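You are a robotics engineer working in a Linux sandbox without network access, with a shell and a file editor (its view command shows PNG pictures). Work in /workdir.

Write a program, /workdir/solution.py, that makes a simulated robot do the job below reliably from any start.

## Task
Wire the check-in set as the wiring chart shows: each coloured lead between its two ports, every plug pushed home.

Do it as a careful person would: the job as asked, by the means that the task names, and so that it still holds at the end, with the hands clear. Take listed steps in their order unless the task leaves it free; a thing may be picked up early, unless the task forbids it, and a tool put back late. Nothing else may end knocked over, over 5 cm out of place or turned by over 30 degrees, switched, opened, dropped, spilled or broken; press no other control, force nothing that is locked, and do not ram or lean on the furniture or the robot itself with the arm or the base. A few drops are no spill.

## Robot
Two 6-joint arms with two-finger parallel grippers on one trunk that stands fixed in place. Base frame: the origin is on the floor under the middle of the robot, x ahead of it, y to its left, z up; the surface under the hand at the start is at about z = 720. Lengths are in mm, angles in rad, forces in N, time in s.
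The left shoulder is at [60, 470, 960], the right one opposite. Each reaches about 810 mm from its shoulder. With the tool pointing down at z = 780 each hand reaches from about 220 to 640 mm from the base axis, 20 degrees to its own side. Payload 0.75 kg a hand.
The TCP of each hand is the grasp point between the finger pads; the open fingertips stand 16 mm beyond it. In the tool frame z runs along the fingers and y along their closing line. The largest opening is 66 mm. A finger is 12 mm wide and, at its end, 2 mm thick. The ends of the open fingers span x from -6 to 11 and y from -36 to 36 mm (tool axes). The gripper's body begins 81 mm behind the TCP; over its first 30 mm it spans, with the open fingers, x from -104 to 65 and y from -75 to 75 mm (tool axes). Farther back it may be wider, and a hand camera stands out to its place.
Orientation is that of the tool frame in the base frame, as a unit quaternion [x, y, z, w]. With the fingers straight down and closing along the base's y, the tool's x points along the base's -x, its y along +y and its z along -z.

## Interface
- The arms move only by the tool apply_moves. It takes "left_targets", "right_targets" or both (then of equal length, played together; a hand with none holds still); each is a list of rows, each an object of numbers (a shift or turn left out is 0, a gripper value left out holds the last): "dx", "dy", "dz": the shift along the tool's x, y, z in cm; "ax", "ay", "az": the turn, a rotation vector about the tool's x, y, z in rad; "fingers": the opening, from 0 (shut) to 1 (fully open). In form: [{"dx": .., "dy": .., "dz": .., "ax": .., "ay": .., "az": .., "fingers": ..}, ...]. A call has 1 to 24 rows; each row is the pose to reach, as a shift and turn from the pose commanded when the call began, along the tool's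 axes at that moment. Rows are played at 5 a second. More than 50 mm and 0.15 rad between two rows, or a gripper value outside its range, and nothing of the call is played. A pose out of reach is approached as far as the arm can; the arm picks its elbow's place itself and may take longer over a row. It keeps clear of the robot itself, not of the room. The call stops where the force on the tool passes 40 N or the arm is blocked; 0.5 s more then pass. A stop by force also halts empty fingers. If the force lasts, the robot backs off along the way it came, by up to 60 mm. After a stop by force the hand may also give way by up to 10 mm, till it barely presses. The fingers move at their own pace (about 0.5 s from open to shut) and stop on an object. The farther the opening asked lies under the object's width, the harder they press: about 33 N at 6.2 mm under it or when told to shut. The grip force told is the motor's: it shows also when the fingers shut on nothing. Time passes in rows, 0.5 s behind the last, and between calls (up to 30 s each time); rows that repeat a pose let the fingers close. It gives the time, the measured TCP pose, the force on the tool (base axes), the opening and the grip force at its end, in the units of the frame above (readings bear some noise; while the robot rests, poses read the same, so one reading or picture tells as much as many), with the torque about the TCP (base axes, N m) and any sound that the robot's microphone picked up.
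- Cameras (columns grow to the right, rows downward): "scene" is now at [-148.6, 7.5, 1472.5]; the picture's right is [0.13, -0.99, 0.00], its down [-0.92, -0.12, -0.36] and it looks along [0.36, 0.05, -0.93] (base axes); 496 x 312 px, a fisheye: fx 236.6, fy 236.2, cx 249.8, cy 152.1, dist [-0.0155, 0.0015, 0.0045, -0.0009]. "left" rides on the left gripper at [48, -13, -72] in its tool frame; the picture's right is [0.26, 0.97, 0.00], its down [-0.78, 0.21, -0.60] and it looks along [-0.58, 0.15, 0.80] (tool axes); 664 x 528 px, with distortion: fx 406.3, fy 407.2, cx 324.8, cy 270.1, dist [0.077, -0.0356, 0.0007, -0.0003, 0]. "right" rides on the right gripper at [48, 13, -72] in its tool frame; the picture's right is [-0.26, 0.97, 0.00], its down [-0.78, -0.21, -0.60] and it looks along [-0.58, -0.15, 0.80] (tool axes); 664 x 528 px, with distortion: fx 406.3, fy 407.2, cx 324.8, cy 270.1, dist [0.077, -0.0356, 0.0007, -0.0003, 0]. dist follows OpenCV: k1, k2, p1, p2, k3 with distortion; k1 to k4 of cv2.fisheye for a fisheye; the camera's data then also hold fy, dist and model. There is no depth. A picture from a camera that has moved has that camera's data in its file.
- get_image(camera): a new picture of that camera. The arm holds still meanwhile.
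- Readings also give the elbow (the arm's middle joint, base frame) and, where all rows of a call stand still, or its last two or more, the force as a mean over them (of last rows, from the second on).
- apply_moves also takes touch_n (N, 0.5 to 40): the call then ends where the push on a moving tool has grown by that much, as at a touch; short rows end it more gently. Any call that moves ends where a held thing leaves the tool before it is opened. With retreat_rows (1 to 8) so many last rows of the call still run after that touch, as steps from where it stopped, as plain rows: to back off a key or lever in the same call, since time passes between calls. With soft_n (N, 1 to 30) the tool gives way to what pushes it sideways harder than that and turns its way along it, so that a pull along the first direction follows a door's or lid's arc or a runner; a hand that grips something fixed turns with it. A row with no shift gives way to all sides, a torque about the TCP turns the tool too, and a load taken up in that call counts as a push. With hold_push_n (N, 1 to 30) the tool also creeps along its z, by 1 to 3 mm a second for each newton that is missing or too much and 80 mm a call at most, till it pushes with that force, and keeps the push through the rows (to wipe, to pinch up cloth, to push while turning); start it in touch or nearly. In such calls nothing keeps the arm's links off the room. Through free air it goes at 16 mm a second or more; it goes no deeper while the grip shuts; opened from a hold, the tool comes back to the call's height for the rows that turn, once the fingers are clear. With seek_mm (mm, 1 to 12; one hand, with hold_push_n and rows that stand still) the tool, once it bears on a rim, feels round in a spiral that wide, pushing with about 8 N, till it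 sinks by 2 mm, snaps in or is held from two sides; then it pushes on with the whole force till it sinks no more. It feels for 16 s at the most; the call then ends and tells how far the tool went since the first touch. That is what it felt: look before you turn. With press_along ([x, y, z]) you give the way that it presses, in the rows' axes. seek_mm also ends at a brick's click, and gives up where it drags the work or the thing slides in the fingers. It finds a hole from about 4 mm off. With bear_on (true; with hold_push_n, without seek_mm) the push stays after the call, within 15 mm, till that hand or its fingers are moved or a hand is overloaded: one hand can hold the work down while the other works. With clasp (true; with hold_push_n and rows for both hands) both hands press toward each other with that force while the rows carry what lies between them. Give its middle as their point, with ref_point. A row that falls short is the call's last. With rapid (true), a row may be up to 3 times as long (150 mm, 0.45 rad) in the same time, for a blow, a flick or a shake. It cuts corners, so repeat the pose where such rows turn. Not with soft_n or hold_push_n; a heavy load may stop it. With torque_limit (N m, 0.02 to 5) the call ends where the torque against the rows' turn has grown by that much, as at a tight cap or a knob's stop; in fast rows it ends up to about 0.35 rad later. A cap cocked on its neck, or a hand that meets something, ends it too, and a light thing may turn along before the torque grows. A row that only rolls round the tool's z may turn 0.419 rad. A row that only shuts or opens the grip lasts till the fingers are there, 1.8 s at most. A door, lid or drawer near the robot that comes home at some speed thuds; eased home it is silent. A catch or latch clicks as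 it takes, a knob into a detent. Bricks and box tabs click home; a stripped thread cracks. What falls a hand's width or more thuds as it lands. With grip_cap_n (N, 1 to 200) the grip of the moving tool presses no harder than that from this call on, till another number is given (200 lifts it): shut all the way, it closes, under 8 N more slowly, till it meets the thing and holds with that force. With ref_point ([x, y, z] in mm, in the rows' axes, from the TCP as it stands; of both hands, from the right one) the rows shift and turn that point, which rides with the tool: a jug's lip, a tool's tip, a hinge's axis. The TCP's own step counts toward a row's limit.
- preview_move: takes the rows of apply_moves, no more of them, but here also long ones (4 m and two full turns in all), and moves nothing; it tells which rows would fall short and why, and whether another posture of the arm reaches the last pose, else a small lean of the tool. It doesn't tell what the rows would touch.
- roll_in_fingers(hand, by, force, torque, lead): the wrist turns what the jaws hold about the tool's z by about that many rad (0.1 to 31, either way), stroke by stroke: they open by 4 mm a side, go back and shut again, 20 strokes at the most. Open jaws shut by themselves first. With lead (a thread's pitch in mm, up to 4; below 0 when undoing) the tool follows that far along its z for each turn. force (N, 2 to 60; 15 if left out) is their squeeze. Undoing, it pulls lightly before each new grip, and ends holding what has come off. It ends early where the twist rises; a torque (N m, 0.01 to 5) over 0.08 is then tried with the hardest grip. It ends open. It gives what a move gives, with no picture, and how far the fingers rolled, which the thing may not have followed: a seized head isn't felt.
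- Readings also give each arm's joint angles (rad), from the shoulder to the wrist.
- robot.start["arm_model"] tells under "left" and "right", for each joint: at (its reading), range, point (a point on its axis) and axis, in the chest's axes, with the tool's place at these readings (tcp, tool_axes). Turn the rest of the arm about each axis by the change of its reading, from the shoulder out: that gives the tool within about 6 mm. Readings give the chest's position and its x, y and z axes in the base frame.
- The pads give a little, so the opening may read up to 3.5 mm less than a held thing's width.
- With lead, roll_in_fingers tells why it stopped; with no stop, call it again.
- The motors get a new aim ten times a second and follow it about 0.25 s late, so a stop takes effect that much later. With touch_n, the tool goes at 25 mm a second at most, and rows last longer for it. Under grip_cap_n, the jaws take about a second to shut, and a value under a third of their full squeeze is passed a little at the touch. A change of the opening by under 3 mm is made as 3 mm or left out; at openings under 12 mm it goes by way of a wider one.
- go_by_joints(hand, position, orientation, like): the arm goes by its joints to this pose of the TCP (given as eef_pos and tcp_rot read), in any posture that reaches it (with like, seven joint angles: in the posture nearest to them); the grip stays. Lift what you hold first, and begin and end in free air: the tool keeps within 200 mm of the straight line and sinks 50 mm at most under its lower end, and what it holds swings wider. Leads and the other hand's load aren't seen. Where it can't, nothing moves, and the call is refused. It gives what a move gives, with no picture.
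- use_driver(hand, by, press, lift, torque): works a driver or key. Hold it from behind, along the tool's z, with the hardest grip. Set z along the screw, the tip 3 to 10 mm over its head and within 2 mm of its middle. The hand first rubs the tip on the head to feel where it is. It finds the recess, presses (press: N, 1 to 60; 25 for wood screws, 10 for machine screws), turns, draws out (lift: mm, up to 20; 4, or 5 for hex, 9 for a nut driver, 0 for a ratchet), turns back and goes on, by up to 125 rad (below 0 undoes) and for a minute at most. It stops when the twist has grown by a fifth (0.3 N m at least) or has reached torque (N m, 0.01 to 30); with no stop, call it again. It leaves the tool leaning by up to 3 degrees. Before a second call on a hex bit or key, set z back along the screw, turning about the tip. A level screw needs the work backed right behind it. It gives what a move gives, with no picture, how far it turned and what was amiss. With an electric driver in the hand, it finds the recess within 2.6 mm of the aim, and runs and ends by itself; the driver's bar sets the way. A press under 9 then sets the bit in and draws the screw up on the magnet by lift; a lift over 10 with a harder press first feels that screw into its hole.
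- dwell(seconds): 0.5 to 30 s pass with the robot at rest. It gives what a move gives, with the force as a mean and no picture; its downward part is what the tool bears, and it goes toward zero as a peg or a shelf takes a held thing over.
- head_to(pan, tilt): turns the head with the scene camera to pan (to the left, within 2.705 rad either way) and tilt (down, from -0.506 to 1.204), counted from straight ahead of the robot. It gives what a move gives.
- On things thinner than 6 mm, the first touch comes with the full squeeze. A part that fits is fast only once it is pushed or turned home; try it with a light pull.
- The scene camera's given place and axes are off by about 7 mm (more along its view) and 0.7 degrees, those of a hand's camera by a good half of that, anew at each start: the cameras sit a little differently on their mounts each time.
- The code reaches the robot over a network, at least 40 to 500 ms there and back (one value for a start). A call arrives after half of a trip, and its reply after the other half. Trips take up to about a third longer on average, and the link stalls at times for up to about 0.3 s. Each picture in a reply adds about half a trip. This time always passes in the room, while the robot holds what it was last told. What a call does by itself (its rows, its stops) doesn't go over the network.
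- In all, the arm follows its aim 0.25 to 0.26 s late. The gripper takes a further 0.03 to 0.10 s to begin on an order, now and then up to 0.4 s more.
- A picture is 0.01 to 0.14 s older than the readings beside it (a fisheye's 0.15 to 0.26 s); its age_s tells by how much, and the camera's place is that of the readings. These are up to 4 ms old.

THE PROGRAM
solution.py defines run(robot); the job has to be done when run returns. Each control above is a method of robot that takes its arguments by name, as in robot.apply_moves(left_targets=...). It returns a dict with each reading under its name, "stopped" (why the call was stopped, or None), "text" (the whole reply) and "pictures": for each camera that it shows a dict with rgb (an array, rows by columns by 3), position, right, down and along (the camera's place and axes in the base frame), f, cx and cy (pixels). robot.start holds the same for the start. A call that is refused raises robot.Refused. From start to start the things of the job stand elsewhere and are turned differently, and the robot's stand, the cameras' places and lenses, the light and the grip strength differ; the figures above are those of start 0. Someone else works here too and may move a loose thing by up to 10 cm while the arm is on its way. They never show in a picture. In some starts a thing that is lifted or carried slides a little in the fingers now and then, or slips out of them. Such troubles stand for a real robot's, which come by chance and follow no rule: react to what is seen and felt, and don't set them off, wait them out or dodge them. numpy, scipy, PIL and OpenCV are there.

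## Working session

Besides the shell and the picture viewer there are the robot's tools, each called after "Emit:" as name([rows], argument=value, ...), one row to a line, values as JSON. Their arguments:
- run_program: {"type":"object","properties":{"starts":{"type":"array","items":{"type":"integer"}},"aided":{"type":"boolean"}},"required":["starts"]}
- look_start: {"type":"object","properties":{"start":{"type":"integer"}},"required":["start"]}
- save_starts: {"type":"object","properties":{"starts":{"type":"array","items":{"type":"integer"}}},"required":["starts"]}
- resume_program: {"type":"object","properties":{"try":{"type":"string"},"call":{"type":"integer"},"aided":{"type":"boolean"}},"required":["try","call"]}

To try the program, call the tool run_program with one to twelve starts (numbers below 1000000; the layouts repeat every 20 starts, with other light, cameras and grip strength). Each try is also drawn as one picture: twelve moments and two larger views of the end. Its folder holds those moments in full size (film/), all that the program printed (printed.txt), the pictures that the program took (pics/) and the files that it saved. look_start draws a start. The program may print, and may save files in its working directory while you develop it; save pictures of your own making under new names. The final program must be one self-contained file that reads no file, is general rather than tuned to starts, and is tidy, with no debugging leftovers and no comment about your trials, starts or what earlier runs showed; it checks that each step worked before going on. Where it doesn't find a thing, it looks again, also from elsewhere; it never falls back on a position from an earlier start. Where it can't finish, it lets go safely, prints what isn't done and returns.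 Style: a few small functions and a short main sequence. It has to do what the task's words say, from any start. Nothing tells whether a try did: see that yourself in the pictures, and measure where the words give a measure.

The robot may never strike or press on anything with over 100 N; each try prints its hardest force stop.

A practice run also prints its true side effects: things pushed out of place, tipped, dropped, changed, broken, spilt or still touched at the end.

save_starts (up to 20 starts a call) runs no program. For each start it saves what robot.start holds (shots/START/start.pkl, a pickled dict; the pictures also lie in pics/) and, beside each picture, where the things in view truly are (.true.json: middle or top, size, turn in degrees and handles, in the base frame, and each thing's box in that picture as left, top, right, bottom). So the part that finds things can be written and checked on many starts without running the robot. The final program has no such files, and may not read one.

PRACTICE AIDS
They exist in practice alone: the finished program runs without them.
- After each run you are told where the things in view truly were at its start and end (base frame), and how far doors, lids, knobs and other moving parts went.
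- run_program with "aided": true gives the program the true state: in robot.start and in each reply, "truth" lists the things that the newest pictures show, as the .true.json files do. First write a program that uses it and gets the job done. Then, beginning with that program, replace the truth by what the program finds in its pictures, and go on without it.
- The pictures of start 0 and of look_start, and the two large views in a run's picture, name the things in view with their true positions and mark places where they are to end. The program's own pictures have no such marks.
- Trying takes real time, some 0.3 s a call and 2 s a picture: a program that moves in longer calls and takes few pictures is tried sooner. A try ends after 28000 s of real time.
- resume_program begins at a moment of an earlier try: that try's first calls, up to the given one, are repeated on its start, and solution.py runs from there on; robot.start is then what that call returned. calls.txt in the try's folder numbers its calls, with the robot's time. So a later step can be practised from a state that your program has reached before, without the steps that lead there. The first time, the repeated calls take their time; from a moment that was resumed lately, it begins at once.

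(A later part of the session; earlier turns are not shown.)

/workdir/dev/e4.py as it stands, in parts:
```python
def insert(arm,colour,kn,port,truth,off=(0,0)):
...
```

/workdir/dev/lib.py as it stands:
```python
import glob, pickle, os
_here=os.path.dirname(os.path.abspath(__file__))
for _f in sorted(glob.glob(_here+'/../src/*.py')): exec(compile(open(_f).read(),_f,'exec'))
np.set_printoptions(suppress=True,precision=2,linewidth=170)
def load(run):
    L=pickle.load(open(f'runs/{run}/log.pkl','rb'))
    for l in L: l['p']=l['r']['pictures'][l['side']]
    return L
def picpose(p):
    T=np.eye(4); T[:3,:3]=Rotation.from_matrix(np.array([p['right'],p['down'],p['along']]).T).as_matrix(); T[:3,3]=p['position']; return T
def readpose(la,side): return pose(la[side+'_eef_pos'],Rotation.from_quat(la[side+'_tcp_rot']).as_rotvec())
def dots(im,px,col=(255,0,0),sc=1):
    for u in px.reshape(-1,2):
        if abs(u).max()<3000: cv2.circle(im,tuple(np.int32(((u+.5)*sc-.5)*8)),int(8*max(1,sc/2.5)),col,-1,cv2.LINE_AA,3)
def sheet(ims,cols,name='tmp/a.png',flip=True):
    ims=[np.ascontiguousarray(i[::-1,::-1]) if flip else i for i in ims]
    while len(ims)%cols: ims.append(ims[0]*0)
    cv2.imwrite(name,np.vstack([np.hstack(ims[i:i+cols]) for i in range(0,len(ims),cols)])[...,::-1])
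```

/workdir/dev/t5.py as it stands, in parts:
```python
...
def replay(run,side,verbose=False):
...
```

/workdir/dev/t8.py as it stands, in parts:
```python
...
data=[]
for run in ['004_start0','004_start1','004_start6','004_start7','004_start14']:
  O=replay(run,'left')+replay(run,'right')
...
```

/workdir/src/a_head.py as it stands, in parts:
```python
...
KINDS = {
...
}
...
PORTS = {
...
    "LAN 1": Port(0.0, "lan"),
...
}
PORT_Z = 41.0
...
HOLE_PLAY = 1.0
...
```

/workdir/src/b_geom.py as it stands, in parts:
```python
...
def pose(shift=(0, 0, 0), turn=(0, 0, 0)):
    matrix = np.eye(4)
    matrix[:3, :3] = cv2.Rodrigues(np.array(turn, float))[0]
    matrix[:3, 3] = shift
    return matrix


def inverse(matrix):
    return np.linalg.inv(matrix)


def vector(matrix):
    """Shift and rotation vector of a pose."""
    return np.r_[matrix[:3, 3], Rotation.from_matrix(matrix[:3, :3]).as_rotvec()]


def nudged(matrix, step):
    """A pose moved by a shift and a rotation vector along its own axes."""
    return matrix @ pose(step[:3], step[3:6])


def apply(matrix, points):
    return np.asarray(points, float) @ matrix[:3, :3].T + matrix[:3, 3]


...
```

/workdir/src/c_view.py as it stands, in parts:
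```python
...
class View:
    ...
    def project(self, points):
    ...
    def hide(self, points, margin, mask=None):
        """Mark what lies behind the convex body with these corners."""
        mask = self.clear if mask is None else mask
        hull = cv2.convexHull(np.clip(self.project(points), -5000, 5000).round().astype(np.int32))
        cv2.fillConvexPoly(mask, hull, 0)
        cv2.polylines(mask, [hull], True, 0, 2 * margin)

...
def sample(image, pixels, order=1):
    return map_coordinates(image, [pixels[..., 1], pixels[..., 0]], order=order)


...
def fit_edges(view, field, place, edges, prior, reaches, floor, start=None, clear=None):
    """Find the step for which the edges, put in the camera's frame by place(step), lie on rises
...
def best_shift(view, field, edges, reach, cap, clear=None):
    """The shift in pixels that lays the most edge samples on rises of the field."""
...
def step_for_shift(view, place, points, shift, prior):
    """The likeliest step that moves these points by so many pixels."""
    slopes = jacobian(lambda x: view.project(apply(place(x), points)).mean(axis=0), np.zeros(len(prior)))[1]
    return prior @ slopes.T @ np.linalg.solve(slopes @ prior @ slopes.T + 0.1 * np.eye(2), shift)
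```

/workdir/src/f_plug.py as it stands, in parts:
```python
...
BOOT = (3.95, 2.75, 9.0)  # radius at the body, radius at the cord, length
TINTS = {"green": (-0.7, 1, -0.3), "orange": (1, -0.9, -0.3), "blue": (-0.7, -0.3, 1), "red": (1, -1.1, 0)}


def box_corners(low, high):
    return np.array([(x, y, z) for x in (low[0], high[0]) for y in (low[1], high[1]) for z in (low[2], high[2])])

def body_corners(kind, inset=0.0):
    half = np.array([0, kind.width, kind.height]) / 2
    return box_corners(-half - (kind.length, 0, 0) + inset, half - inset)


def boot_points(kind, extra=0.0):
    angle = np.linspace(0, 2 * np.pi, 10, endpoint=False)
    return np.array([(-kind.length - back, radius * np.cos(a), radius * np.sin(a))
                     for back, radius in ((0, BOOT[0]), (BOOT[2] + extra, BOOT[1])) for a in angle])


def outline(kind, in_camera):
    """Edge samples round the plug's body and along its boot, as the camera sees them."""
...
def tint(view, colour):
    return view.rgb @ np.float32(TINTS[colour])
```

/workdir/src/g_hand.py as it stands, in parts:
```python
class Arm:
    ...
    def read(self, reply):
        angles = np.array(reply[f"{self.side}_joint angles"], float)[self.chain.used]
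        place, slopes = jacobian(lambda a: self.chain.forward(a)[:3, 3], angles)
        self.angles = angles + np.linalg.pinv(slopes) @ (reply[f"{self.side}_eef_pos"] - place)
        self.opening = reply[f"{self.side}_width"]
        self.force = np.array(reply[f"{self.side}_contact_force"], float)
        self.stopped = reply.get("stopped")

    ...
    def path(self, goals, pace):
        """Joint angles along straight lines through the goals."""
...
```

```bash
cd /workdir && cat >> src/f_plug.py <<'EOF'


def fit_plug(view, colour, kind, in_camera, spread, reach):
    """Fit a plug's outline near a pose in the camera's frame; spread is how far it may be off."""
    field, prior = tint(view, colour), np.diag(np.square(spread))

    def place(step):
        return nudged(in_camera, step)

    edges = outline(kind, in_camera)
    shift = best_shift(view, field, apply(in_camera, edges), reach, 8)
    start = step_for_shift(view, place, edges[:, 0], shift, prior)
    return fit_edges(view, field, place, lambda matrix: outline(kind, matrix), prior, (10, 6, 4, 2), 3, start)


class Table:
    """What one picture shows of the leads on the table in front of the board."""

    GRID = np.stack([*np.mgrid[-300:-2, -520:480], np.full((298, 1000), 6)], axis=-1).astype(float)

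    def __init__(self, view, camera):
        self.view, self.to_camera = view, inverse(camera)
        self.pixels = view.project(apply(self.to_camera, self.GRID)).astype(np.float32)
        shown = self.from_above(view.clear) > 0
        grey = np.median(self.from_above(view.rgb)[shown][::10], axis=0) if shown.sum() > 500 else np.ones(3)
        self.rgb = cv2.GaussianBlur(view.rgb, (0, 0), 1.0) * np.float32(grey.mean() / grey)
        red, green, blue = np.moveaxis(self.rgb / (self.rgb.max(axis=2, keepdims=True) + 40), 2, 0)
        self.masks = {"green": green - red - 2 * np.maximum(blue - green, 0) > 0.12,
                      "blue": blue - np.maximum(red, green) > 0.2,
                      "orange": red - green - abs(green - blue) > 0.075}  # the red lead as well
        self.masks = {colour: mask * view.clear for colour, mask in self.masks.items()}

    def from_above(self, image):
        return cv2.remap(image, self.pixels, None, cv2.INTER_NEAREST)

    def plugs(self):
        found = []
        for colour, mask in self.masks.items():
            thick = cv2.distanceTransform(cv2.morphologyEx(self.from_above(mask), cv2.MORPH_CLOSE, np.ones((3, 3))),
                                          cv2.DIST_L2, 5)
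            for _ in range(12):
                _, radius, _, (column, row) = cv2.minMaxLoc(thick)
                if radius < 4.8:
                    break
                cv2.circle(thick, (column, row), 16, 0, -1)
                found.append(self.plug_at(colour, self.GRID[row, column]))
        return distinct(plug for plug in found if plug.quality > 0.5)

    def rough_pose(self, colour, spot):
        """The pose near this spot at which a plug's outline best follows the colour's mask."""
        kind, tries = KINDS["lan" if colour == "blue" else "usb-a"], []
        scale = self.view.lens[0, 0] / apply(self.to_camera, spot)[2]
        grid = scale * np.mgrid[-8:9, -8:9].reshape(2, -1).T
        for yaw in np.arange(-12, 12) * np.pi / 12:
            guess = self.to_camera @ pose((*spot[:2], kind.height / 2), (0, 0, yaw)) @ pose((kind.length / 2, 0, 0))
            pixels, normals = self.view.normals(apply(guess, outline(kind, guess)))
            inside, outside = (sample(self.masks[colour], pixels + grid[:, None] + way * scale * normals, 0)
                               for way in (2.2, -2.0))
            score = (inside > outside).mean(axis=1)
            tries.append((score.max(), grid[score.argmax()], guess))
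        _, shift, guess = max(tries, key=lambda entry: entry[0])
        return nudged(guess, step_for_shift(self.view, lambda step: nudged(guess, step), [(-kind.length / 2, 0, 0)],
                                            shift, np.diag([99.0, 99, 0, 0, 0, 0])))

    def plug_at(self, colour, spot):
        guess, plugs = self.rough_pose(colour, spot), []
        if colour == "orange":
            inside = np.ones_like(self.view.clear)
            self.view.hide(apply(guess, body_corners(KINDS["dc"], 2)), 0, inside)
            hue, saturation, _ = cv2.cvtColor(self.rgb, cv2.COLOR_RGB2HSV)[inside == 0].T
            colour = "red" if np.median((hue[saturation >= np.median(saturation)] + 60) % 360) < 64.5 else colour
        for kind in {PORTS[port].kind for port in CHART[colour]}:
            fit = fit_plug(self.view, colour, KINDS[kind], guess, LYING, 3)
            in_camera = nudged(guess, fit.step)
            plugs.append(Plug(colour, kind, inverse(self.to_camera) @ in_camera, fit.matched.mean(),
                              self.room(KINDS[kind], in_camera)))
        return max(plugs, key=lambda plug: plug.quality)

    def room(self, kind, in_camera):
        """How far other leads keep from a plug's sides, for each mm back from its front face."""
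        others = np.bitwise_or.reduce(list(self.masks.values()))
        margin = int(1.6 * self.view.lens[0, 0] / in_camera[2, 3]) + 1
        for part in (body_corners(kind), boot_points(kind, 8)):
            self.view.hide(apply(in_camera, part), margin, others)
        back, side, out = np.meshgrid(np.arange(45), (1, -1), np.arange(ROOM), indexing="ij")
        points = np.stack([-back, side * (kind.width / 2 + out), 0 * back + 4 - kind.height / 2], axis=-1)
        taken = sample(others, self.view.project(apply(in_camera, points)), 0) > 0
        return np.where(taken, out, ROOM).min(axis=(1, 2))


def distinct(plugs):
    """The best fit of each plug."""
    kept = []
    for plug in sorted(plugs, key=lambda plug: -plug.quality):
        if all(np.linalg.norm(middle(plug) - middle(other)) > 12 for other in kept):
            kept.append(plug)
    return kept


def middle(plug):
    return apply(plug.pose, (-KINDS[plug.kind].length / 2, 0, 0))
EOF
python3 - <<'EOF'
s=open('/workdir/src/f_plug.py').read()
s=s.replace('''"red": (1, -1.1, 0)}
''','''"red": (1, -1.1, 0)}
LYING = (4, 4, 0.6, 0.02, 0.03, 0.15)  # how far a plug on the table may be off a guess
ROOM = 16  # mm beside a plug that are searched for other leads
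Plug = namedtuple("Plug", "colour kind pose quality room")
''')
open('/workdir/src/f_plug.py','w').write(s)
s=open('/workdir/src/a_head.py').read()
s=s.replace('''PORT_Z = 41.0
''','''CHART = {
    "green": ("USB 1", "PRINTER"),
    "orange": ("USB 2", "KEY WRITER"),
    "blue": ("LAN 2", "DOOR LOCKS"),
    "red": ("DC IN", "POWER"),
}
PORT_Z = 41.0
''')
open('/workdir/src/a_head.py','w').write(s)
s=open('/workdir/src/c_view.py').read()
s=s.replace("        cv2.polylines(mask, [hull], True, 0, 2 * margin)","        cv2.polylines(mask, [hull], True, 0, 2 * margin + 1)")
open('/workdir/src/c_view.py','w').write(s)
EOF
cat > dev/t12.py <<'EOF'
import sys; sys.path.insert(0,'dev')
import lib
from t5 import *
KW={14:'usb-c',17:'usb-a',16:'lan',13:'dc'}
BASE={'004_start0':(531,-50),'004_start1':(531,-100),'004_start6':(531,-100),'004_start7':(481,-50),'004_start14':(481,-50)}
bad=[];N=0;Q=[]
for run in BASE:
  for side in ('left','right'):
    for l,v,cam,n,q,T in replay(run,side):
        if n<40: continue
        t0=time.time(); tab=Table(v,cam); P=tab.plugs(); dt=time.time()-t0; msg=[]
        for t in l['r']['truth']:
            if 'plug' not in t['name']: continue
            kn=KW[int(t['size'][0])]; k=KINDS[kn]
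            P0=pose(np.array(t['centre'])-[*BASE[run],720],(0,0,np.radians(t['yaw']+90)))@pose((t['size'][2]/2-k.nose_length,0,0))
            vis=sample(v.clear,v.project(apply(inverse(cam)@P0,body_corners(k))),0).mean()
            m=[p for p in P if np.linalg.norm(p.pose[:3,3]-P0[:3,3])<6 and p.kind==kn and p.colour==t['name'].split()[0] and p.pose[:3,0]@P0[:3,0]>.99]
            if m: P=[p for p in P if p is not m[0]]; N+=1; Q.append(np.r_[m[0].quality,vector(inverse(P0)@m[0].pose)[[0,1,5]]*[1,1,57]])
            elif vis==1: msg.append(f"miss {t['name']} {kn} d={(inverse(cam)@P0)[2,3]:.0f}")
        for p in P: msg.append(f'false {p.colour} {p.kind} {p.quality:.2f} {p.pose[:3,3]} d={(inverse(cam)@p.pose)[2,3]:.0f}')
        if msg:
            print(run,side,l['tag'],round(dt,1),msg); im=l['p']['rgb'].copy()
            for c,mk in zip(((0,255,0),(0,255,255),(255,0,255)),tab.masks.values()): im[cv2.morphologyEx(mk,cv2.MORPH_GRADIENT,np.ones((2,2)))>0]=c
            for p in P: c=inverse(cam)@p.pose; dots(im,v.project(apply(c,outline(KINDS[p.kind],c)[:,0])),(255,255,0))
            bad.append(im)
Q=np.array(Q); print(N,np.percentile(Q[:,0],[0,5,25,50]),Q[:,1:].mean(0),Q[:,1:].std(0))
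if bad: sheet(bad[:9],3)
EOF
python3 dev/t12.py
```

```text
004_start0 left near 0.2 ['false orange usb-c 0.64 [-61.49 143.24   5.73] d=145']
004_start0 right far 0.7 ['miss green plug usb-a d=305', 'false green usb-c 0.76 [-22.11  89.89   5.59] d=305']
004_start0 right near 0.5 ['false blue lan 0.76 [-90.02 -25.01   7.61] d=149']
004_start0 right near 0.2 ['false blue lan 0.66 [ -82.38 -154.87    7.54] d=142']
004_start0 right far 0.3 ['false blue lan 0.59 [ -82.29 -154.81    7.58] d=241']
004_start0 right far 0.4 ['false blue lan 0.57 [-90.29 -24.54   7.57] d=238']
004_start1 left near 0.6 ['false orange usb-c 0.68 [-86.25 170.29   5.51] d=170']
004_start1 right near 0.3 ['false blue lan 0.69 [-86.5  -55.36   7.53] d=146']
004_start1 right yaw 0.2 ['false red dc 0.57 [-153.16 -131.54    5.4 ] d=135']
004_start6 right near 0.4 ['false blue lan 0.86 [-63.79   7.21   7.54] d=191']
004_start7 right near 0.4 ['false blue lan 0.66 [ -43.87 -156.99    7.53] d=135']
004_start7 right near 0.2 ['miss blue plug lan d=144', 'false blue lan 0.67 [ -10.13 -156.1     7.59] d=151']
004_start7 right far 0.5 ['miss blue plug lan d=263', 'false blue lan 0.62 [  -9.3 -156.9    7.5] d=270', 'false blue lan 0.58 [-47.83 -25.19   7.57] d=214']
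004_start14 left near 0.2 ['false green usb-c 0.54 [-37.93 113.49   5.41] d=160']
004_start14 left yaw 0.2 ['miss orange plug usb-c d=167']
004_start14 left far 0.1 ['false green usb-c 0.68 [-126.08  218.62    5.54] d=175']
259 [0.51 0.59 0.75 0.91] [ 0.23  0.17 -0.05] [0.42 0.62 0.51]
```

```bash
cd /workdir && ls -la src dev && wc -l src/*.py dev/*.py && cat src/a_head.py src/b_geom.py
```

```text
dev:
total 180
drwxr-xr-x 2 agent agent 4096 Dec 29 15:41 .
drwxr-xr-x 9 agent agent 4096 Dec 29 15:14 ..
-rw-r--r-- 1 agent agent 3940 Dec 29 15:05 ba0.py
-rw-r--r-- 1 agent agent 1359 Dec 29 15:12 ba1.py
-rw-r--r-- 1 agent agent 1947 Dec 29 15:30 ba2.py
-rw-r--r-- 1 agent agent 1959 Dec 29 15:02 base0.py
-rw-r--r-- 1 agent agent  216 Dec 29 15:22 build.py
-rw-r--r-- 1 agent agent  303 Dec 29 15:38 col.py
-rw-r--r-- 1 agent agent 1086 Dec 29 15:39 col2.py
-rw-r--r-- 1 agent agent 4786 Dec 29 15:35 common.py
-rw-r--r-- 1 agent agent  563 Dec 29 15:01 crop.py
-rw-r--r-- 1 agent agent 1593 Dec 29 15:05 det0.py
-rw-r--r-- 1 agent agent 5233 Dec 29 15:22 e1.py
-rw-r--r-- 1 agent agent 1367 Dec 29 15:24 e2.py
-rw-r--r-- 1 agent agent  721 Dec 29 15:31 e3.py
-rw-r--r-- 1 agent agent 2113 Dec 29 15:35 e4.py
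-rw-r--r-- 1 agent agent 1456 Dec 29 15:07 fing.py
-rw-r--r-- 1 agent agent 3689 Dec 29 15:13 fing2.py
-rw-r--r-- 1 agent agent  739 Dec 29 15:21 fk.py
-rw-r--r-- 1 agent agent  575 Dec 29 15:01 geo.py
-rw-r--r-- 1 agent agent 1207 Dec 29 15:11 hys.py
-rw-r--r-- 1 agent agent 2229 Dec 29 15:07 kin0.py
-rw-r--r-- 1 agent agent 1149 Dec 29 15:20 kp.py
-rw-r--r-- 1 agent agent 1079 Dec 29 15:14 lib.py
-rw-r--r-- 1 agent agent  522 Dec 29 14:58 mont.py
-rw-r--r-- 1 agent agent  555 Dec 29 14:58 mont2.py
-rw-r--r-- 1 agent agent  449 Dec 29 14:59 mont3.py
-rw-r--r-- 1 agent agent 1347 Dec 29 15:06 rect.py
-rw-r--r-- 1 agent agent  599 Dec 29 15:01 show.py
-rw-r--r-- 1 agent agent  572 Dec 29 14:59 t1.py
-rw-r--r-- 1 agent agent 2267 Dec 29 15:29 t10.py
-rw-r--r-- 1 agent agent 1300 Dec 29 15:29 t11.py
-rw-r--r-- 1 agent agent 1816 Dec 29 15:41 t12.py
-rw-r--r-- 1 agent agent 1034 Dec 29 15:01 t2.py
-rw-r--r-- 1 agent agent  629 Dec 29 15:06 t3.py
-rw-r--r-- 1 agent agent  919 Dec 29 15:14 t4.py
-rw-r--r-- 1 agent agent 1658 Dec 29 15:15 t5.py
-rw-r--r-- 1 agent agent 1012 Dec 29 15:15 t6.py
-rw-r--r-- 1 agent agent 2102 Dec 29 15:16 t7.py
-rw-r--r-- 1 agent agent 1128 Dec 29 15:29 t8.py
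-rw-r--r-- 1 agent agent  930 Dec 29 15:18 t9.py
-rw-r--r-- 1 agent agent  462 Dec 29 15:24 vcalls.py
-rw-r--r-- 1 agent agent 1110 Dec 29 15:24 vlog.py

src:
total 52
drwxr-xr-x 2 agent agent 4096 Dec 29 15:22 .
drwxr-xr-x 9 agent agent 4096 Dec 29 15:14 ..
-rw-r--r-- 1 agent agent 1522 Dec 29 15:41 a_head.py
-rw-r--r-- 1 agent agent 1477 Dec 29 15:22 b_geom.py
-rw-r--r-- 1 agent agent 5271 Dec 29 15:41 c_view.py
-rw-r--r-- 1 agent agent 3134 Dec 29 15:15 d_models.py
-rw-r--r-- 1 agent agent 6722 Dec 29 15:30 e_arm.py
-rw-r--r-- 1 agent agent 8163 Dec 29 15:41 f_plug.py
-rw-r--r-- 1 agent agent 5879 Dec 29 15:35 g_hand.py
   44 src/a_head.py
   48 src/b_geom.py
  106 src/c_view.py
   67 src/d_models.py
  133 src/e_arm.py
  154 src/f_plug.py
  125 src/g_hand.py
   68 dev/ba0.py
   26 dev/ba1.py
   32 dev/ba2.py
   39 dev/base0.py
    4 dev/build.py
    8 dev/col.py
   18 dev/col2.py
   77 dev/common.py
   11 dev/crop.py
   36 dev/det0.py
   84 dev/e1.py
   24 dev/e2.py
   10 dev/e3.py
   37 dev/e4.py
   23 dev/fing.py
   65 dev/fing2.py
   12 dev/fk.py
   12 dev/geo.py
   22 dev/hys.py
   41 dev/kin0.py
   19 dev/kp.py
   18 dev/lib.py
   12 dev/mont.py
   10 dev/mont2.py
   11 dev/mont3.py
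   24 dev/rect.py
   12 dev/show.py
    7 dev/t1.py
   40 dev/t10.py
   23 dev/t11.py
   27 dev/t12.py
   17 dev/t2.py
   12 dev/t3.py
   16 dev/t4.py
   30 dev/t5.py
   17 dev/t6.py
   34 dev/t7.py
   25 dev/t8.py
   21 dev/t9.py
    5 dev/vcalls.py
   17 dev/vlog.py
 1723 total
"""Wire the check-in set: plug each coloured lead into the two ports that the chart gives it.

All poses are 4x4 matrices in the frame of the set: x runs into the boxes from their port
faces, y to the left from the computer's middle port, z up from the table. Lengths are in mm.
"""
from collections import namedtuple

import cv2
import numpy as np
from scipy.ndimage import map_coordinates
from scipy.spatial.transform import Rotation

Kind = namedtuple("Kind", "width height length nose_width nose_height nose_length")
KINDS = {
    "usb-c": Kind(14.0, 11.0, 26.0, 8.4, 2.6, 6.0),
    "usb-a": Kind(16.9, 11.0, 27.8, 12.0, 4.5, 8.0),
    "lan": Kind(15.9, 15.0, 25.8, 11.7, 8.0, 12.0),
    "dc": Kind(12.9, 12.0, 27.8, 5.5, 5.5, 8.0),
}
Port = namedtuple("Port", "y kind")
PORTS = {
    "PRINTER": Port(289.0, "usb-c"),
    "KEY WRITER": Port(178.0, "usb-c"),
    "USB 1": Port(92.0, "usb-a"),
    "USB 2": Port(46.0, "usb-a"),
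    "LAN 1": Port(0.0, "lan"),
    "LAN 2": Port(-46.0, "lan"),
    "DC IN": Port(-92.0, "dc"),
    "DOOR LOCKS": Port(-190.0, "lan"),
    "POWER": Port(-304.0, "dc"),
}
CHART = {
    "green": ("USB 1", "PRINTER"),
    "orange": ("USB 2", "KEY WRITER"),
    "blue": ("LAN 2", "DOOR LOCKS"),
    "red": ("DC IN", "POWER"),
}
PORT_Z = 41.0
BEZEL = (26.3, 22.3)
HOLE_PLAY = 1.0
TABLE_Z = 720.0

STICKING = np.array([5.5, 15, 9, 3, 3.5, 5]) / 1000  # rad that each joint's aim runs ahead before it follows
STIFFNESS = np.array([100, 100, 100, 50, 70, 30]) * 1000.0  # N mm per rad, of each joint

# ---------------------------------------------------------------- geometry

def pose(shift=(0, 0, 0), turn=(0, 0, 0)):
    matrix = np.eye(4)
    matrix[:3, :3] = cv2.Rodrigues(np.array(turn, float))[0]
    matrix[:3, 3] = shift
    return matrix


def inverse(matrix):
    return np.linalg.inv(matrix)


def vector(matrix):
    """Shift and rotation vector of a pose."""
    return np.r_[matrix[:3, 3], Rotation.from_matrix(matrix[:3, :3]).as_rotvec()]


def nudged(matrix, step):
    """A pose moved by a shift and a rotation vector along its own axes."""
    return matrix @ pose(step[:3], step[3:6])


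def apply(matrix, points):
    return np.asarray(points, float) @ matrix[:3, :3].T + matrix[:3, 3]


def unit(vectors):
    return vectors / (np.linalg.norm(vectors, axis=-1, keepdims=True) + 1e-12)


def jacobian(function, x):
    base = function(x)
    return base, np.array([(function(x + 1e-4 * e) - base) / 1e-4 for e in np.eye(len(x))]).T


def stroke(a, b, count, margin=0.12):
    """Edge samples along a line, each a point and a second one just ahead of it."""
    a, b = np.array(a, float), np.array(b, float)
    points = a + np.linspace(margin, 1 - margin, count)[:, None] * (b - a)
    return np.stack([points, points + 0.2 * unit(b - a)], axis=1)



def hand_pose(position, yaw=0.0, pitch=0.0):
    """The tool with its fingers down, leaning forward by pitch and turned by yaw."""
    return pose(position, (0, 0, yaw)) @ pose(turn=(0, np.pi - pitch, 0))
```

```bash
cd /workdir && cat src/c_view.py src/d_models.py
```

```text
# ---------------------------------------------------------------- pictures

class View:
    """One picture of a hand camera. Points are in the camera's frame."""

    def __init__(self, picture):
        self.rgb = picture["rgb"].astype(np.float32)
        self.lens = np.array([[picture["f"], 0, picture["cx"]], [0, picture["fy"], picture["cy"]], [0, 0, 1]])
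        self.dist = np.array(picture["dist"], float)
        self.clear = np.zeros(self.rgb.shape[:2], np.uint8)
        self.clear[4:-4, 4:-4] = 1

    def project(self, points):
        k1, k2, p1, p2 = self.dist[:4]
        depth = np.maximum(points[..., 2], 1.0)
        x, y = points[..., 0] / depth, points[..., 1] / depth
        r2 = np.minimum(x * x + y * y, 1.6)
        gain = 1 + k1 * r2 + k2 * r2 * r2
        u = x * gain + 2 * p1 * x * y + p2 * (r2 + 2 * x * x)
        v = y * gain + 2 * p2 * x * y + p1 * (r2 + 2 * y * y)
        return np.stack([u, v], axis=-1) * np.diag(self.lens)[:2] + self.lens[:2, 2]

    def rays(self, pixels):
        flat = cv2.undistortPoints(np.array(pixels, float).reshape(-1, 1, 2), self.lens, self.dist)[:, 0]
        return np.c_[flat, np.ones(len(flat))]

    def hide(self, points, margin, mask=None):
        """Mark what lies behind the convex body with these corners."""
        mask = self.clear if mask is None else mask
        hull = cv2.convexHull(np.clip(self.project(points), -5000, 5000).round().astype(np.int32))
        cv2.fillConvexPoly(mask, hull, 0)
        cv2.polylines(mask, [hull], True, 0, 2 * margin + 1)

    def normals(self, edges):
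        """Where edge samples lie in the picture, and the direction to their right."""
        pixels = self.project(edges)
        along = unit(pixels[:, 1] - pixels[:, 0])
        return pixels[:, 0], np.c_[-along[:, 1], along[:, 0]]


def sample(image, pixels, order=1):
    return map_coordinates(image, [pixels[..., 1], pixels[..., 0]], order=order)


def rises(field, pixels, normals, reach):
    """The steepest rise of the field along each normal: how far off it is, and how steep."""
    steps = np.arange(-reach - 1, reach + 1.01, 0.5)
    values = sample(field, pixels[:, None] + steps[:, None] * normals[:, None])
    slope = values[:, 3:] - values[:, :-3]
    middle = (steps[3:] + steps[:-3]) / 2
    peak = (slope * (1 - 0.3 * (middle / reach) ** 2))[:, 1:-1].argmax(axis=1) + 1
    before, top, after = (slope[np.arange(len(peak)), peak + k] for k in (-1, 0, 1))
    offset = np.clip(0.25 * (before - after) / np.minimum(before - 2 * top + after, -1e-6), -0.5, 0.5)
    return middle[peak] + offset, np.where((top >= before) & (top >= after), top / 1.5, 0)


Fit = namedtuple("Fit", "step spread seen matched")


def fit_edges(view, field, place, edges, prior, reaches, floor, start=None, clear=None):
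    """Find the step for which the edges, put in the camera's frame by place(step), lie on rises
    of the field. edges(matrix) gives their samples; the field is higher to their right."""
    clear = view.clear if clear is None else clear
    size = len(prior)
    weight = np.diag(np.r_[np.zeros(size), 8.0])
    weight[:size, :size] = inverse(prior)
    x = np.r_[np.zeros(size) if start is None else start, 0.0]
    for reach in reaches:
        samples = edges(place(x[:size]))
        pixels, normals = view.normals(apply(place(x[:size]), samples))
        offsets, steep = rises(field, pixels, normals, reach)
        found = pixels + offsets[:, None] * normals
        seen = sample(clear, pixels, 0) > 0
        usable = seen & (sample(clear, found, 0) > 0) & (steep > floor)

        def misses(y):
            gaps = view.project(apply(place(y[:size]), samples[:, 0])) - found
            return (gaps * normals).sum(axis=1) - y[size]  # the last unknown: bright areas bloom

        for scale in (reach / 2, reach / 4, reach / 6):
            miss, slopes = jacobian(misses, x)
            trust = usable / (1 + (miss / max(scale, 0.4)) ** 2) / max(scale, 0.6) ** 2
            information = (slopes.T * trust) @ slopes + weight
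            x = x - np.linalg.solve(information, slopes.T @ (trust * miss) + weight @ x)
    return Fit(x[:size], inverse(information)[:size, :size], seen, usable & (abs(misses(x)) < 1.2))


def best_shift(view, field, edges, reach, cap, clear=None):
    """The shift in pixels that lays the most edge samples on rises of the field."""
    clear = view.clear if clear is None else clear
    pixels, normals = view.normals(edges)
    smooth = cv2.GaussianBlur(field, (0, 0), 1.2)
    slope_v, slope_u = (g * clear for g in np.gradient(smooth))
    grid = np.stack(np.meshgrid(*[np.arange(-reach, reach + 1, 1.5)] * 2), axis=-1).reshape(-1, 2)
    at = pixels + grid[:, None]
    rise = sample(slope_u, at, 0) * normals[:, 0] + sample(slope_v, at, 0) * normals[:, 1]
    score = np.clip(rise / cap, -0.5, 1).sum(axis=1) * (1 - 0.15 * (grid ** 2).sum(axis=1) / reach ** 2)
    return grid[score.argmax()]


def step_for_shift(view, place, points, shift, prior):
    """The likeliest step that moves these points by so many pixels."""
    slopes = jacobian(lambda x: view.project(apply(place(x), points)).mean(axis=0), np.zeros(len(prior)))[1]
    return prior @ slopes.T @ np.linalg.solve(slopes @ prior @ slopes.T + 0.1 * np.eye(2), shift)


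# ---------------------------------------------------------------- the fingers and the ports

FINGER = np.array([[-4.1, 0, -9], [-0.6, 0, 16], [10, 0, 16], [14.7, 11.5, -9]])  # outline, tool frame


def finger_points(points, opening, side):
    return (points + [0, opening / 2, 0]) * [1, side, 1]


def finger_edges(opening):
    outlines = finger_points(FINGER, opening, 1), finger_points(FINGER, opening, -1)[::-1]
    return np.concatenate([stroke(line[k + 1], line[k], count) for line in outlines
                           for k, count in enumerate((14, 8, 14))])


def hide_fingers(view, mount, opening):
    """Mask the fingers out of a view; mount is the camera's pose on the tool."""
    body = np.array([[-0.6, 0, 16], [10, 0, 16], [-12, 0, -48], [22, 0, -48], [22, 32, -48], [-12, 60, -48]])
    for side in (1, -1):
        view.hide(apply(inverse(mount), finger_points(body, opening, side)), 4)


def frame_edges(y, width, height, bright_inside):
    corners = [(0, y + a * width / 2, PORT_Z + b * height / 2) for a, b in ((1, 1), (-1, 1), (-1, -1), (1, -1))]
    corners = corners if bright_inside else corners[::-1]
    return np.concatenate([stroke(a, b, int(2 + np.linalg.norm(np.subtract(a, b)) / 4), 0.2)
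                           for a, b in zip(corners, corners[1:] + corners[:1])])


def port_edges(name):
    port = PORTS[name]
    kind = KINDS[port.kind]
    if port.kind == "dc":
        angle = np.linspace(0, 2 * np.pi, 12, endpoint=False)[:, None] + [0, 0.02]
        radius = (kind.nose_width + HOLE_PLAY) / 2
        hole = np.stack([0 * angle, port.y + radius * np.sin(angle), PORT_Z + radius * np.cos(angle)], axis=-1)
    else:
        hole = frame_edges(port.y, kind.nose_width + HOLE_PLAY, kind.nose_height + HOLE_PLAY, False)
    if name == "KEY WRITER":
        return hole
    return np.concatenate([hole, frame_edges(port.y, *BEZEL, True)])


SET_EDGES = np.concatenate([port_edges(name) for name in PORTS])


def find_bezels(view):
    """Corners of the white four-sided plates with a dark hole in their middle."""
    white = cv2.GaussianBlur(view.rgb.min(axis=2), (0, 0), 0.7)
    plates = []
    for level in range(50, 240, 15):
        outlines, links = cv2.findContours((white > level).astype(np.uint8), cv2.RETR_CCOMP, cv2.CHAIN_APPROX_NONE)
        for hole, link in zip(outlines, links[0] if outlines else []):
            rim = outlines[link[3]]
            area = cv2.contourArea(rim) if link[3] >= 0 and len(hole) > 8 else 0
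            if area < 300 or not 0.02 < cv2.contourArea(hole) / area < 0.3:
                continue
            hull = cv2.convexHull(rim)
            corners = cv2.approxPolyDP(hull, 0.04 * cv2.arcLength(hull, True), True)[:, 0]
            middle = hole[:, 0].mean(axis=0)
            if (len(corners) == 4 and area > 0.93 * cv2.contourArea(hull) and cv2.contourArea(corners) > 0.85 * area
                    and np.linalg.norm(middle - corners.mean(axis=0)) < 0.1 * area ** 0.5
                    and all(np.linalg.norm(middle - other.mean(axis=0)) > 6 for other in plates)):
                plates.append(corners.astype(float))
    return plates
```

```bash
cd /workdir && cat src/e_arm.py src/g_hand.py
```

```text
# ---------------------------------------------------------------- the arms

class Chain:
    """The joints of one arm, in the base frame, as its readings tell them."""

    def __init__(self, start, side):
        model = start["arm_model"][side]
        self.used = [k for k, (low, high) in enumerate(model["range"]) if high > low]
        self.zero, self.axes, self.points, self.limits = (
            np.array(model[key], float)[self.used] for key in ("at", "axis", "point", "range"))
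        self.chest = pose(start["chest position"], Rotation.from_matrix(np.array(start["chest axes"]).T).as_rotvec())
        self.tool = pose(model["tcp"], Rotation.from_matrix(np.array(model["tool_axes"]).T).as_rotvec())

    def forward(self, angles):
        matrix = self.chest
        for axis, point, turn in zip(self.axes, self.points, angles - self.zero):
            joint = pose(turn=unit(axis) * turn)
            joint[:3, 3] = point - joint[:3, :3] @ point
            matrix = matrix @ joint
        return matrix @ self.tool

    def solve(self, target, angles):
        scale = np.r_[1, 1, 1, 200, 200, 200]
        for _ in range(30):
            miss, slopes = jacobian(lambda a: vector(inverse(target) @ self.forward(a)) * scale, angles)
            if np.linalg.norm(miss) < 0.01:
                break
            step = np.linalg.solve(slopes.T @ slopes + np.eye(6), slopes.T @ miss)
            angles = angles - step / max(1, abs(step).max() / 0.3)
        return angles


def camera_pose(picture):
    axes = np.array([picture["right"], picture["down"], picture["along"]]).T
    return pose(picture["position"], Rotation.from_matrix(axes).as_rotvec())


class Tracker:
    """Where an arm's tool truly is in the set's frame. A Kalman filter, fed by pictures of the
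    ports, holds the set's place (x, y, turn), six joint offsets and six local leftovers."""

    LOCAL = np.r_[[1.5] * 3, [0.005] * 3]

    def __init__(self, chain, mount):
        self.chain, self.mount = chain, mount
        self.state = np.r_[500.0, -70.0, np.zeros(13)]
        self.spread = np.diag(np.r_[60, 70, 0.04, 0.015, 0.008, 0.008, 0.04, 0.04, 0.04, self.LOCAL] ** 2)
        self.last = None

    def base(self, state):
        return pose((state[0], state[1], TABLE_Z), (0, 0, state[2]))

    def tool(self, angles, state=None):
        state = self.state if state is None else state
        return nudged(inverse(self.base(state)) @ self.chain.forward(angles + state[3:9]), state[9:])

    def angles_for(self, tool, angles):
        target = self.base(self.state) @ tool @ inverse(pose(self.state[9:12], self.state[12:]))
        return self.chain.solve(target, angles + self.state[3:9]) - self.state[3:9]

    def expect(self, angles):
        """The camera's expected pose, its slopes by the state, and its spread."""
        if self.last is not None:
            keep = np.r_[np.ones(9), np.full(6, 0.96 * np.exp(-np.linalg.norm(angles - self.last) / 0.5))]
            self.state = self.state * keep
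            self.spread = self.spread * np.outer(keep, keep) + np.diag(
                np.r_[np.full(9, 1e-8), (1 - keep[9:] ** 2) * self.LOCAL ** 2])
        self.last = angles
        camera = self.tool(angles) @ self.mount
        slopes = jacobian(lambda s: vector(inverse(camera) @ self.tool(angles, s) @ self.mount), self.state)[1]
        return camera, slopes, slopes @ self.spread @ slopes.T

    def update(self, view, angles):
        """Correct the state by the ports in view; tells how many edge samples agreed."""
        camera, slopes, prior = self.expect(angles)
        near = apply(inverse(camera), SET_EDGES[:, 0])
        edges = SET_EDGES[(near[:, 2] > 40) & (near[:, 2] < 420) & (sample(view.clear, view.project(near), 0) > 0)]
        if len(edges) < 10:
            return 0
        field = view.rgb.min(axis=2)

        def place(step):
            return inverse(nudged(camera, step))

        sway = jacobian(lambda x: view.project(apply(place(x), edges[:, 0])).mean(axis=0), np.zeros(6))[1]
        reach = np.clip(3.5 * np.trace(sway @ prior @ sway.T) ** 0.5, 9, 36)
        shift = best_shift(view, field, apply(inverse(camera), edges), reach, 12)
        start = step_for_shift(view, place, edges[:, 0], shift, prior)
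        fit = fit_edges(view, field, place, lambda _: edges, prior, (6, 4, 2), 6, start)
        if fit.matched.sum() < max(10, 0.45 * fit.seen.sum()):
            return 0
        gain = self.spread @ slopes.T @ inverse(prior)
        self.state = self.state + gain @ fit.step
        self.spread = self.spread - gain @ (prior - fit.spread) @ gain.T
        return fit.matched.sum()

    def acquire(self, view, angles):
        """Find the set anew: try each plate in view as each port, and keep the best reading."""
        camera, slopes, prior = self.expect(angles)
        field = view.rgb.min(axis=2)

        def place(step):
            return inverse(nudged(camera, step))

        tries = []
        for corners in find_bezels(view):
            for port in PORTS.values():
                plate = np.array([(0, port.y + a * BEZEL[0] / 2, PORT_Z + b * BEZEL[1] / 2)
                                  for a in (1, -1) for b in (1, -1)])
                expected = view.project(apply(inverse(camera), plate))
                order = (unit(expected - expected.mean(axis=0)) @ unit(corners - corners.mean(axis=0)).T).argmax(axis=1)
                step = np.zeros(6)
                for _ in range(5):
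                    miss, rate = jacobian(lambda x: (view.project(apply(place(x), plate)) - corners[order]).ravel(), step)
                    step = prior @ rate.T @ np.linalg.solve(rate @ prior @ rate.T + np.eye(8), rate @ step - miss)
                    step /= max(1, (step @ np.linalg.solve(prior, step)) ** 0.5 / 6)
                if step @ np.linalg.solve(prior, step) < 25:
                    fit = fit_edges(view, field, place, lambda _: SET_EDGES, prior, (8, 8, 6, 4, 2), 6, step)
                    tries.append((2 * fit.matched.sum() - fit.seen.sum(), fit.step))
        tries.sort(key=lambda entry: -entry[0])
        if not tries or tries[0][0] < 50:
            return False
        score, step = tries[0]
        if any(other > 0.8 * score for other, moved in tries if np.linalg.norm(moved[:3] - step[:3]) > 25):
            return False
        goal, origin = nudged(camera, step), self.state
        for _ in range(4):
            miss, rate = jacobian(lambda s: vector(inverse(goal) @ self.tool(angles, s) @ self.mount), self.state)
            self.state = origin + self.spread @ rate.T @ np.linalg.solve(
                rate @ self.spread @ rate.T, rate @ (self.state - origin) - miss)
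        return self.update(view, angles) > 0



class Arm:
    """One arm with its camera. The joints stick: each trails its aim by a lag that depends on
    the way it last moved, so the aims are led by these lags, which are learnt on the way."""

    def __init__(self, robot, side):
        self.robot, self.side = robot, side
        self.chain = Chain(robot.start, side)
        self.read(robot.start)
        self.aim = self.angles.copy()
        self.lag = np.r_[np.zeros(6), STICKING]  # each joint's lag: its middle, and the part that the way adds
        self.lag_spread = np.diag(np.r_[np.full(6, 0.01), 0.25 * STICKING] ** 2)
        given = inverse(self.chain.forward(self.angles)) @ camera_pose(robot.start["pictures"][side])
        self.tracker = Tracker(self.chain, given)

    def read(self, reply):
        angles = np.array(reply[f"{self.side}_joint angles"], float)[self.chain.used]
        place, slopes = jacobian(lambda a: self.chain.forward(a)[:3, 3], angles)
        self.angles = angles + np.linalg.pinv(slopes) @ (reply[f"{self.side}_eef_pos"] - place)
        self.opening = reply[f"{self.side}_width"]
        self.force = np.array(reply[f"{self.side}_contact_force"], float)
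        self.stopped = reply.get("stopped")

    @property
    def tool(self):
        return self.tracker.tool(self.angles)

    @property
    def camera(self):
        return self.tool @ self.tracker.mount

    def play(self, aims, opening=None, **options):
        """Send joint aims as rows; tells whether all were played."""
        for first in range(0, len(aims), 24):
            origin = inverse(self.chain.forward(self.aim))
            rows = []
            for aim in aims[first:first + 24]:
                step = vector(origin @ self.chain.forward(aim)) * [0.1, 0.1, 0.1, 1, 1, 1]
                rows.append(dict(zip(("dx", "dy", "dz", "ax", "ay", "az"), step.tolist())))
                if opening is not None:
                    rows[-1]["fingers"] = min(1.0, opening / 66)
            self.read(self.robot.apply_moves(**{f"{self.side}_targets": rows}, **options))
            self.aim = aim
            if self.stopped:
                self.aim = self.angles.copy()
                self.lag_spread[:6, :6] += 0.008 ** 2 * np.eye(6)
                return False
        return True

    def lead(self, path):
        """Aims that draw the joints along a path of angles, and the way each joint moves last."""
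        aims, aim, at, way = [], self.aim, self.angles, np.zeros(6)
        middle, half = self.lag[:6], self.lag[6:]
        for angles in path:
            moves = abs(angles - at) > 0.0008
            way = np.where(moves, np.sign(angles - at), way)
            at = np.where(moves, angles, at)
            aim = np.where(moves, at + middle + way * half, np.clip(aim, at + middle - half, at + middle + half))
            aims.append(aim)
        return aims, way

    def learn_lag(self, before, way):
        way = way * (abs(self.angles - before) > 0.001)
        travel = np.linalg.norm(self.angles - before)
        self.lag_spread += np.diag(np.r_[np.full(6, 0.0003 + 0.008 * travel), (0.01 + 0.1 * travel) * STICKING] ** 2)
        slopes = jacobian(lambda a: self.chain.forward(a)[:3, 3], self.angles)[1]
        jitter = 0.004 * np.r_[-np.linalg.solve(slopes[:, :3], slopes[:, 3:]), np.eye(3)]  # turns about the TCP
        noise = np.diag(np.where(way, 0.001, 0.7 * STICKING) ** 2) + jitter @ jitter.T
        model = np.c_[np.eye(6), np.diag(way)]
        gain = self.lag_spread @ model.T @ inverse(model @ self.lag_spread @ model.T + noise)
        self.lag += gain @ (self.aim - self.angles - model @ self.lag)
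        self.lag[6:] = np.clip(self.lag[6:], 0.4 * STICKING, 1.8 * STICKING)
        self.lag_spread -= gain @ model @ self.lag_spread

    def path(self, goals, pace):
        """Joint angles along straight lines through the goals."""
        path, tool = [self.angles], self.tool
        for goal in goals:
            step = vector(inverse(tool) @ goal)
            count = int(max(np.linalg.norm(step[:3]) / pace, np.linalg.norm(step[3:]) / 0.08)) + 1
            for k in range(count):
                path.append(self.tracker.angles_for(nudged(tool, step * (k + 1) / count), path[-1]))
            tool = goal
        return path[1:]

    def move(self, *goals, opening=None, pace=25, free=True):
        before = self.angles
        aims, way = self.lead(self.path(goals, pace))
        done = self.play(aims + aims[-1:], opening)
        if done and free:
            self.learn_lag(before, way)
        return done

    def settle(self, goal, within=0.7, rounds=4):
        """Move to the goal, and correct until the readings are there."""
        for _ in range(rounds):
            miss = vector(inverse(self.tool) @ goal)
            if np.linalg.norm(miss[:3]) < within and np.linalg.norm(miss[3:]) < 0.01:
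                return True
            if not self.move(goal):
                break
        return False

    def grip(self, opening):
        self.play([self.aim] * 4, opening)

    def picture(self):
        return View(self.robot.get_image(camera=self.side)["pictures"][self.side])

    def calibrate(self):
        """Find the camera's true pose on the tool from the outline of the open fingers."""
        view = self.picture()
        field, edges, given = view.rgb.max(axis=2), finger_edges(self.opening), self.tracker.mount
        prior = np.diag(np.r_[4, 4, 7, [0.004] * 3] ** 2)

        def place(step):
            return inverse(nudged(given, step))

        shift = best_shift(view, field, apply(inverse(given), edges), 45, 6)
        start = step_for_shift(view, place, edges[:, 0], shift, prior)
        fit = fit_edges(view, field, place, lambda _: edges, prior, (25, 16, 8, 4, 2), 4, start)
        if fit.matched.mean() > 0.6:
            self.tracker.mount = nudged(given, fit.step)
        return fit.matched.mean() > 0.6
```

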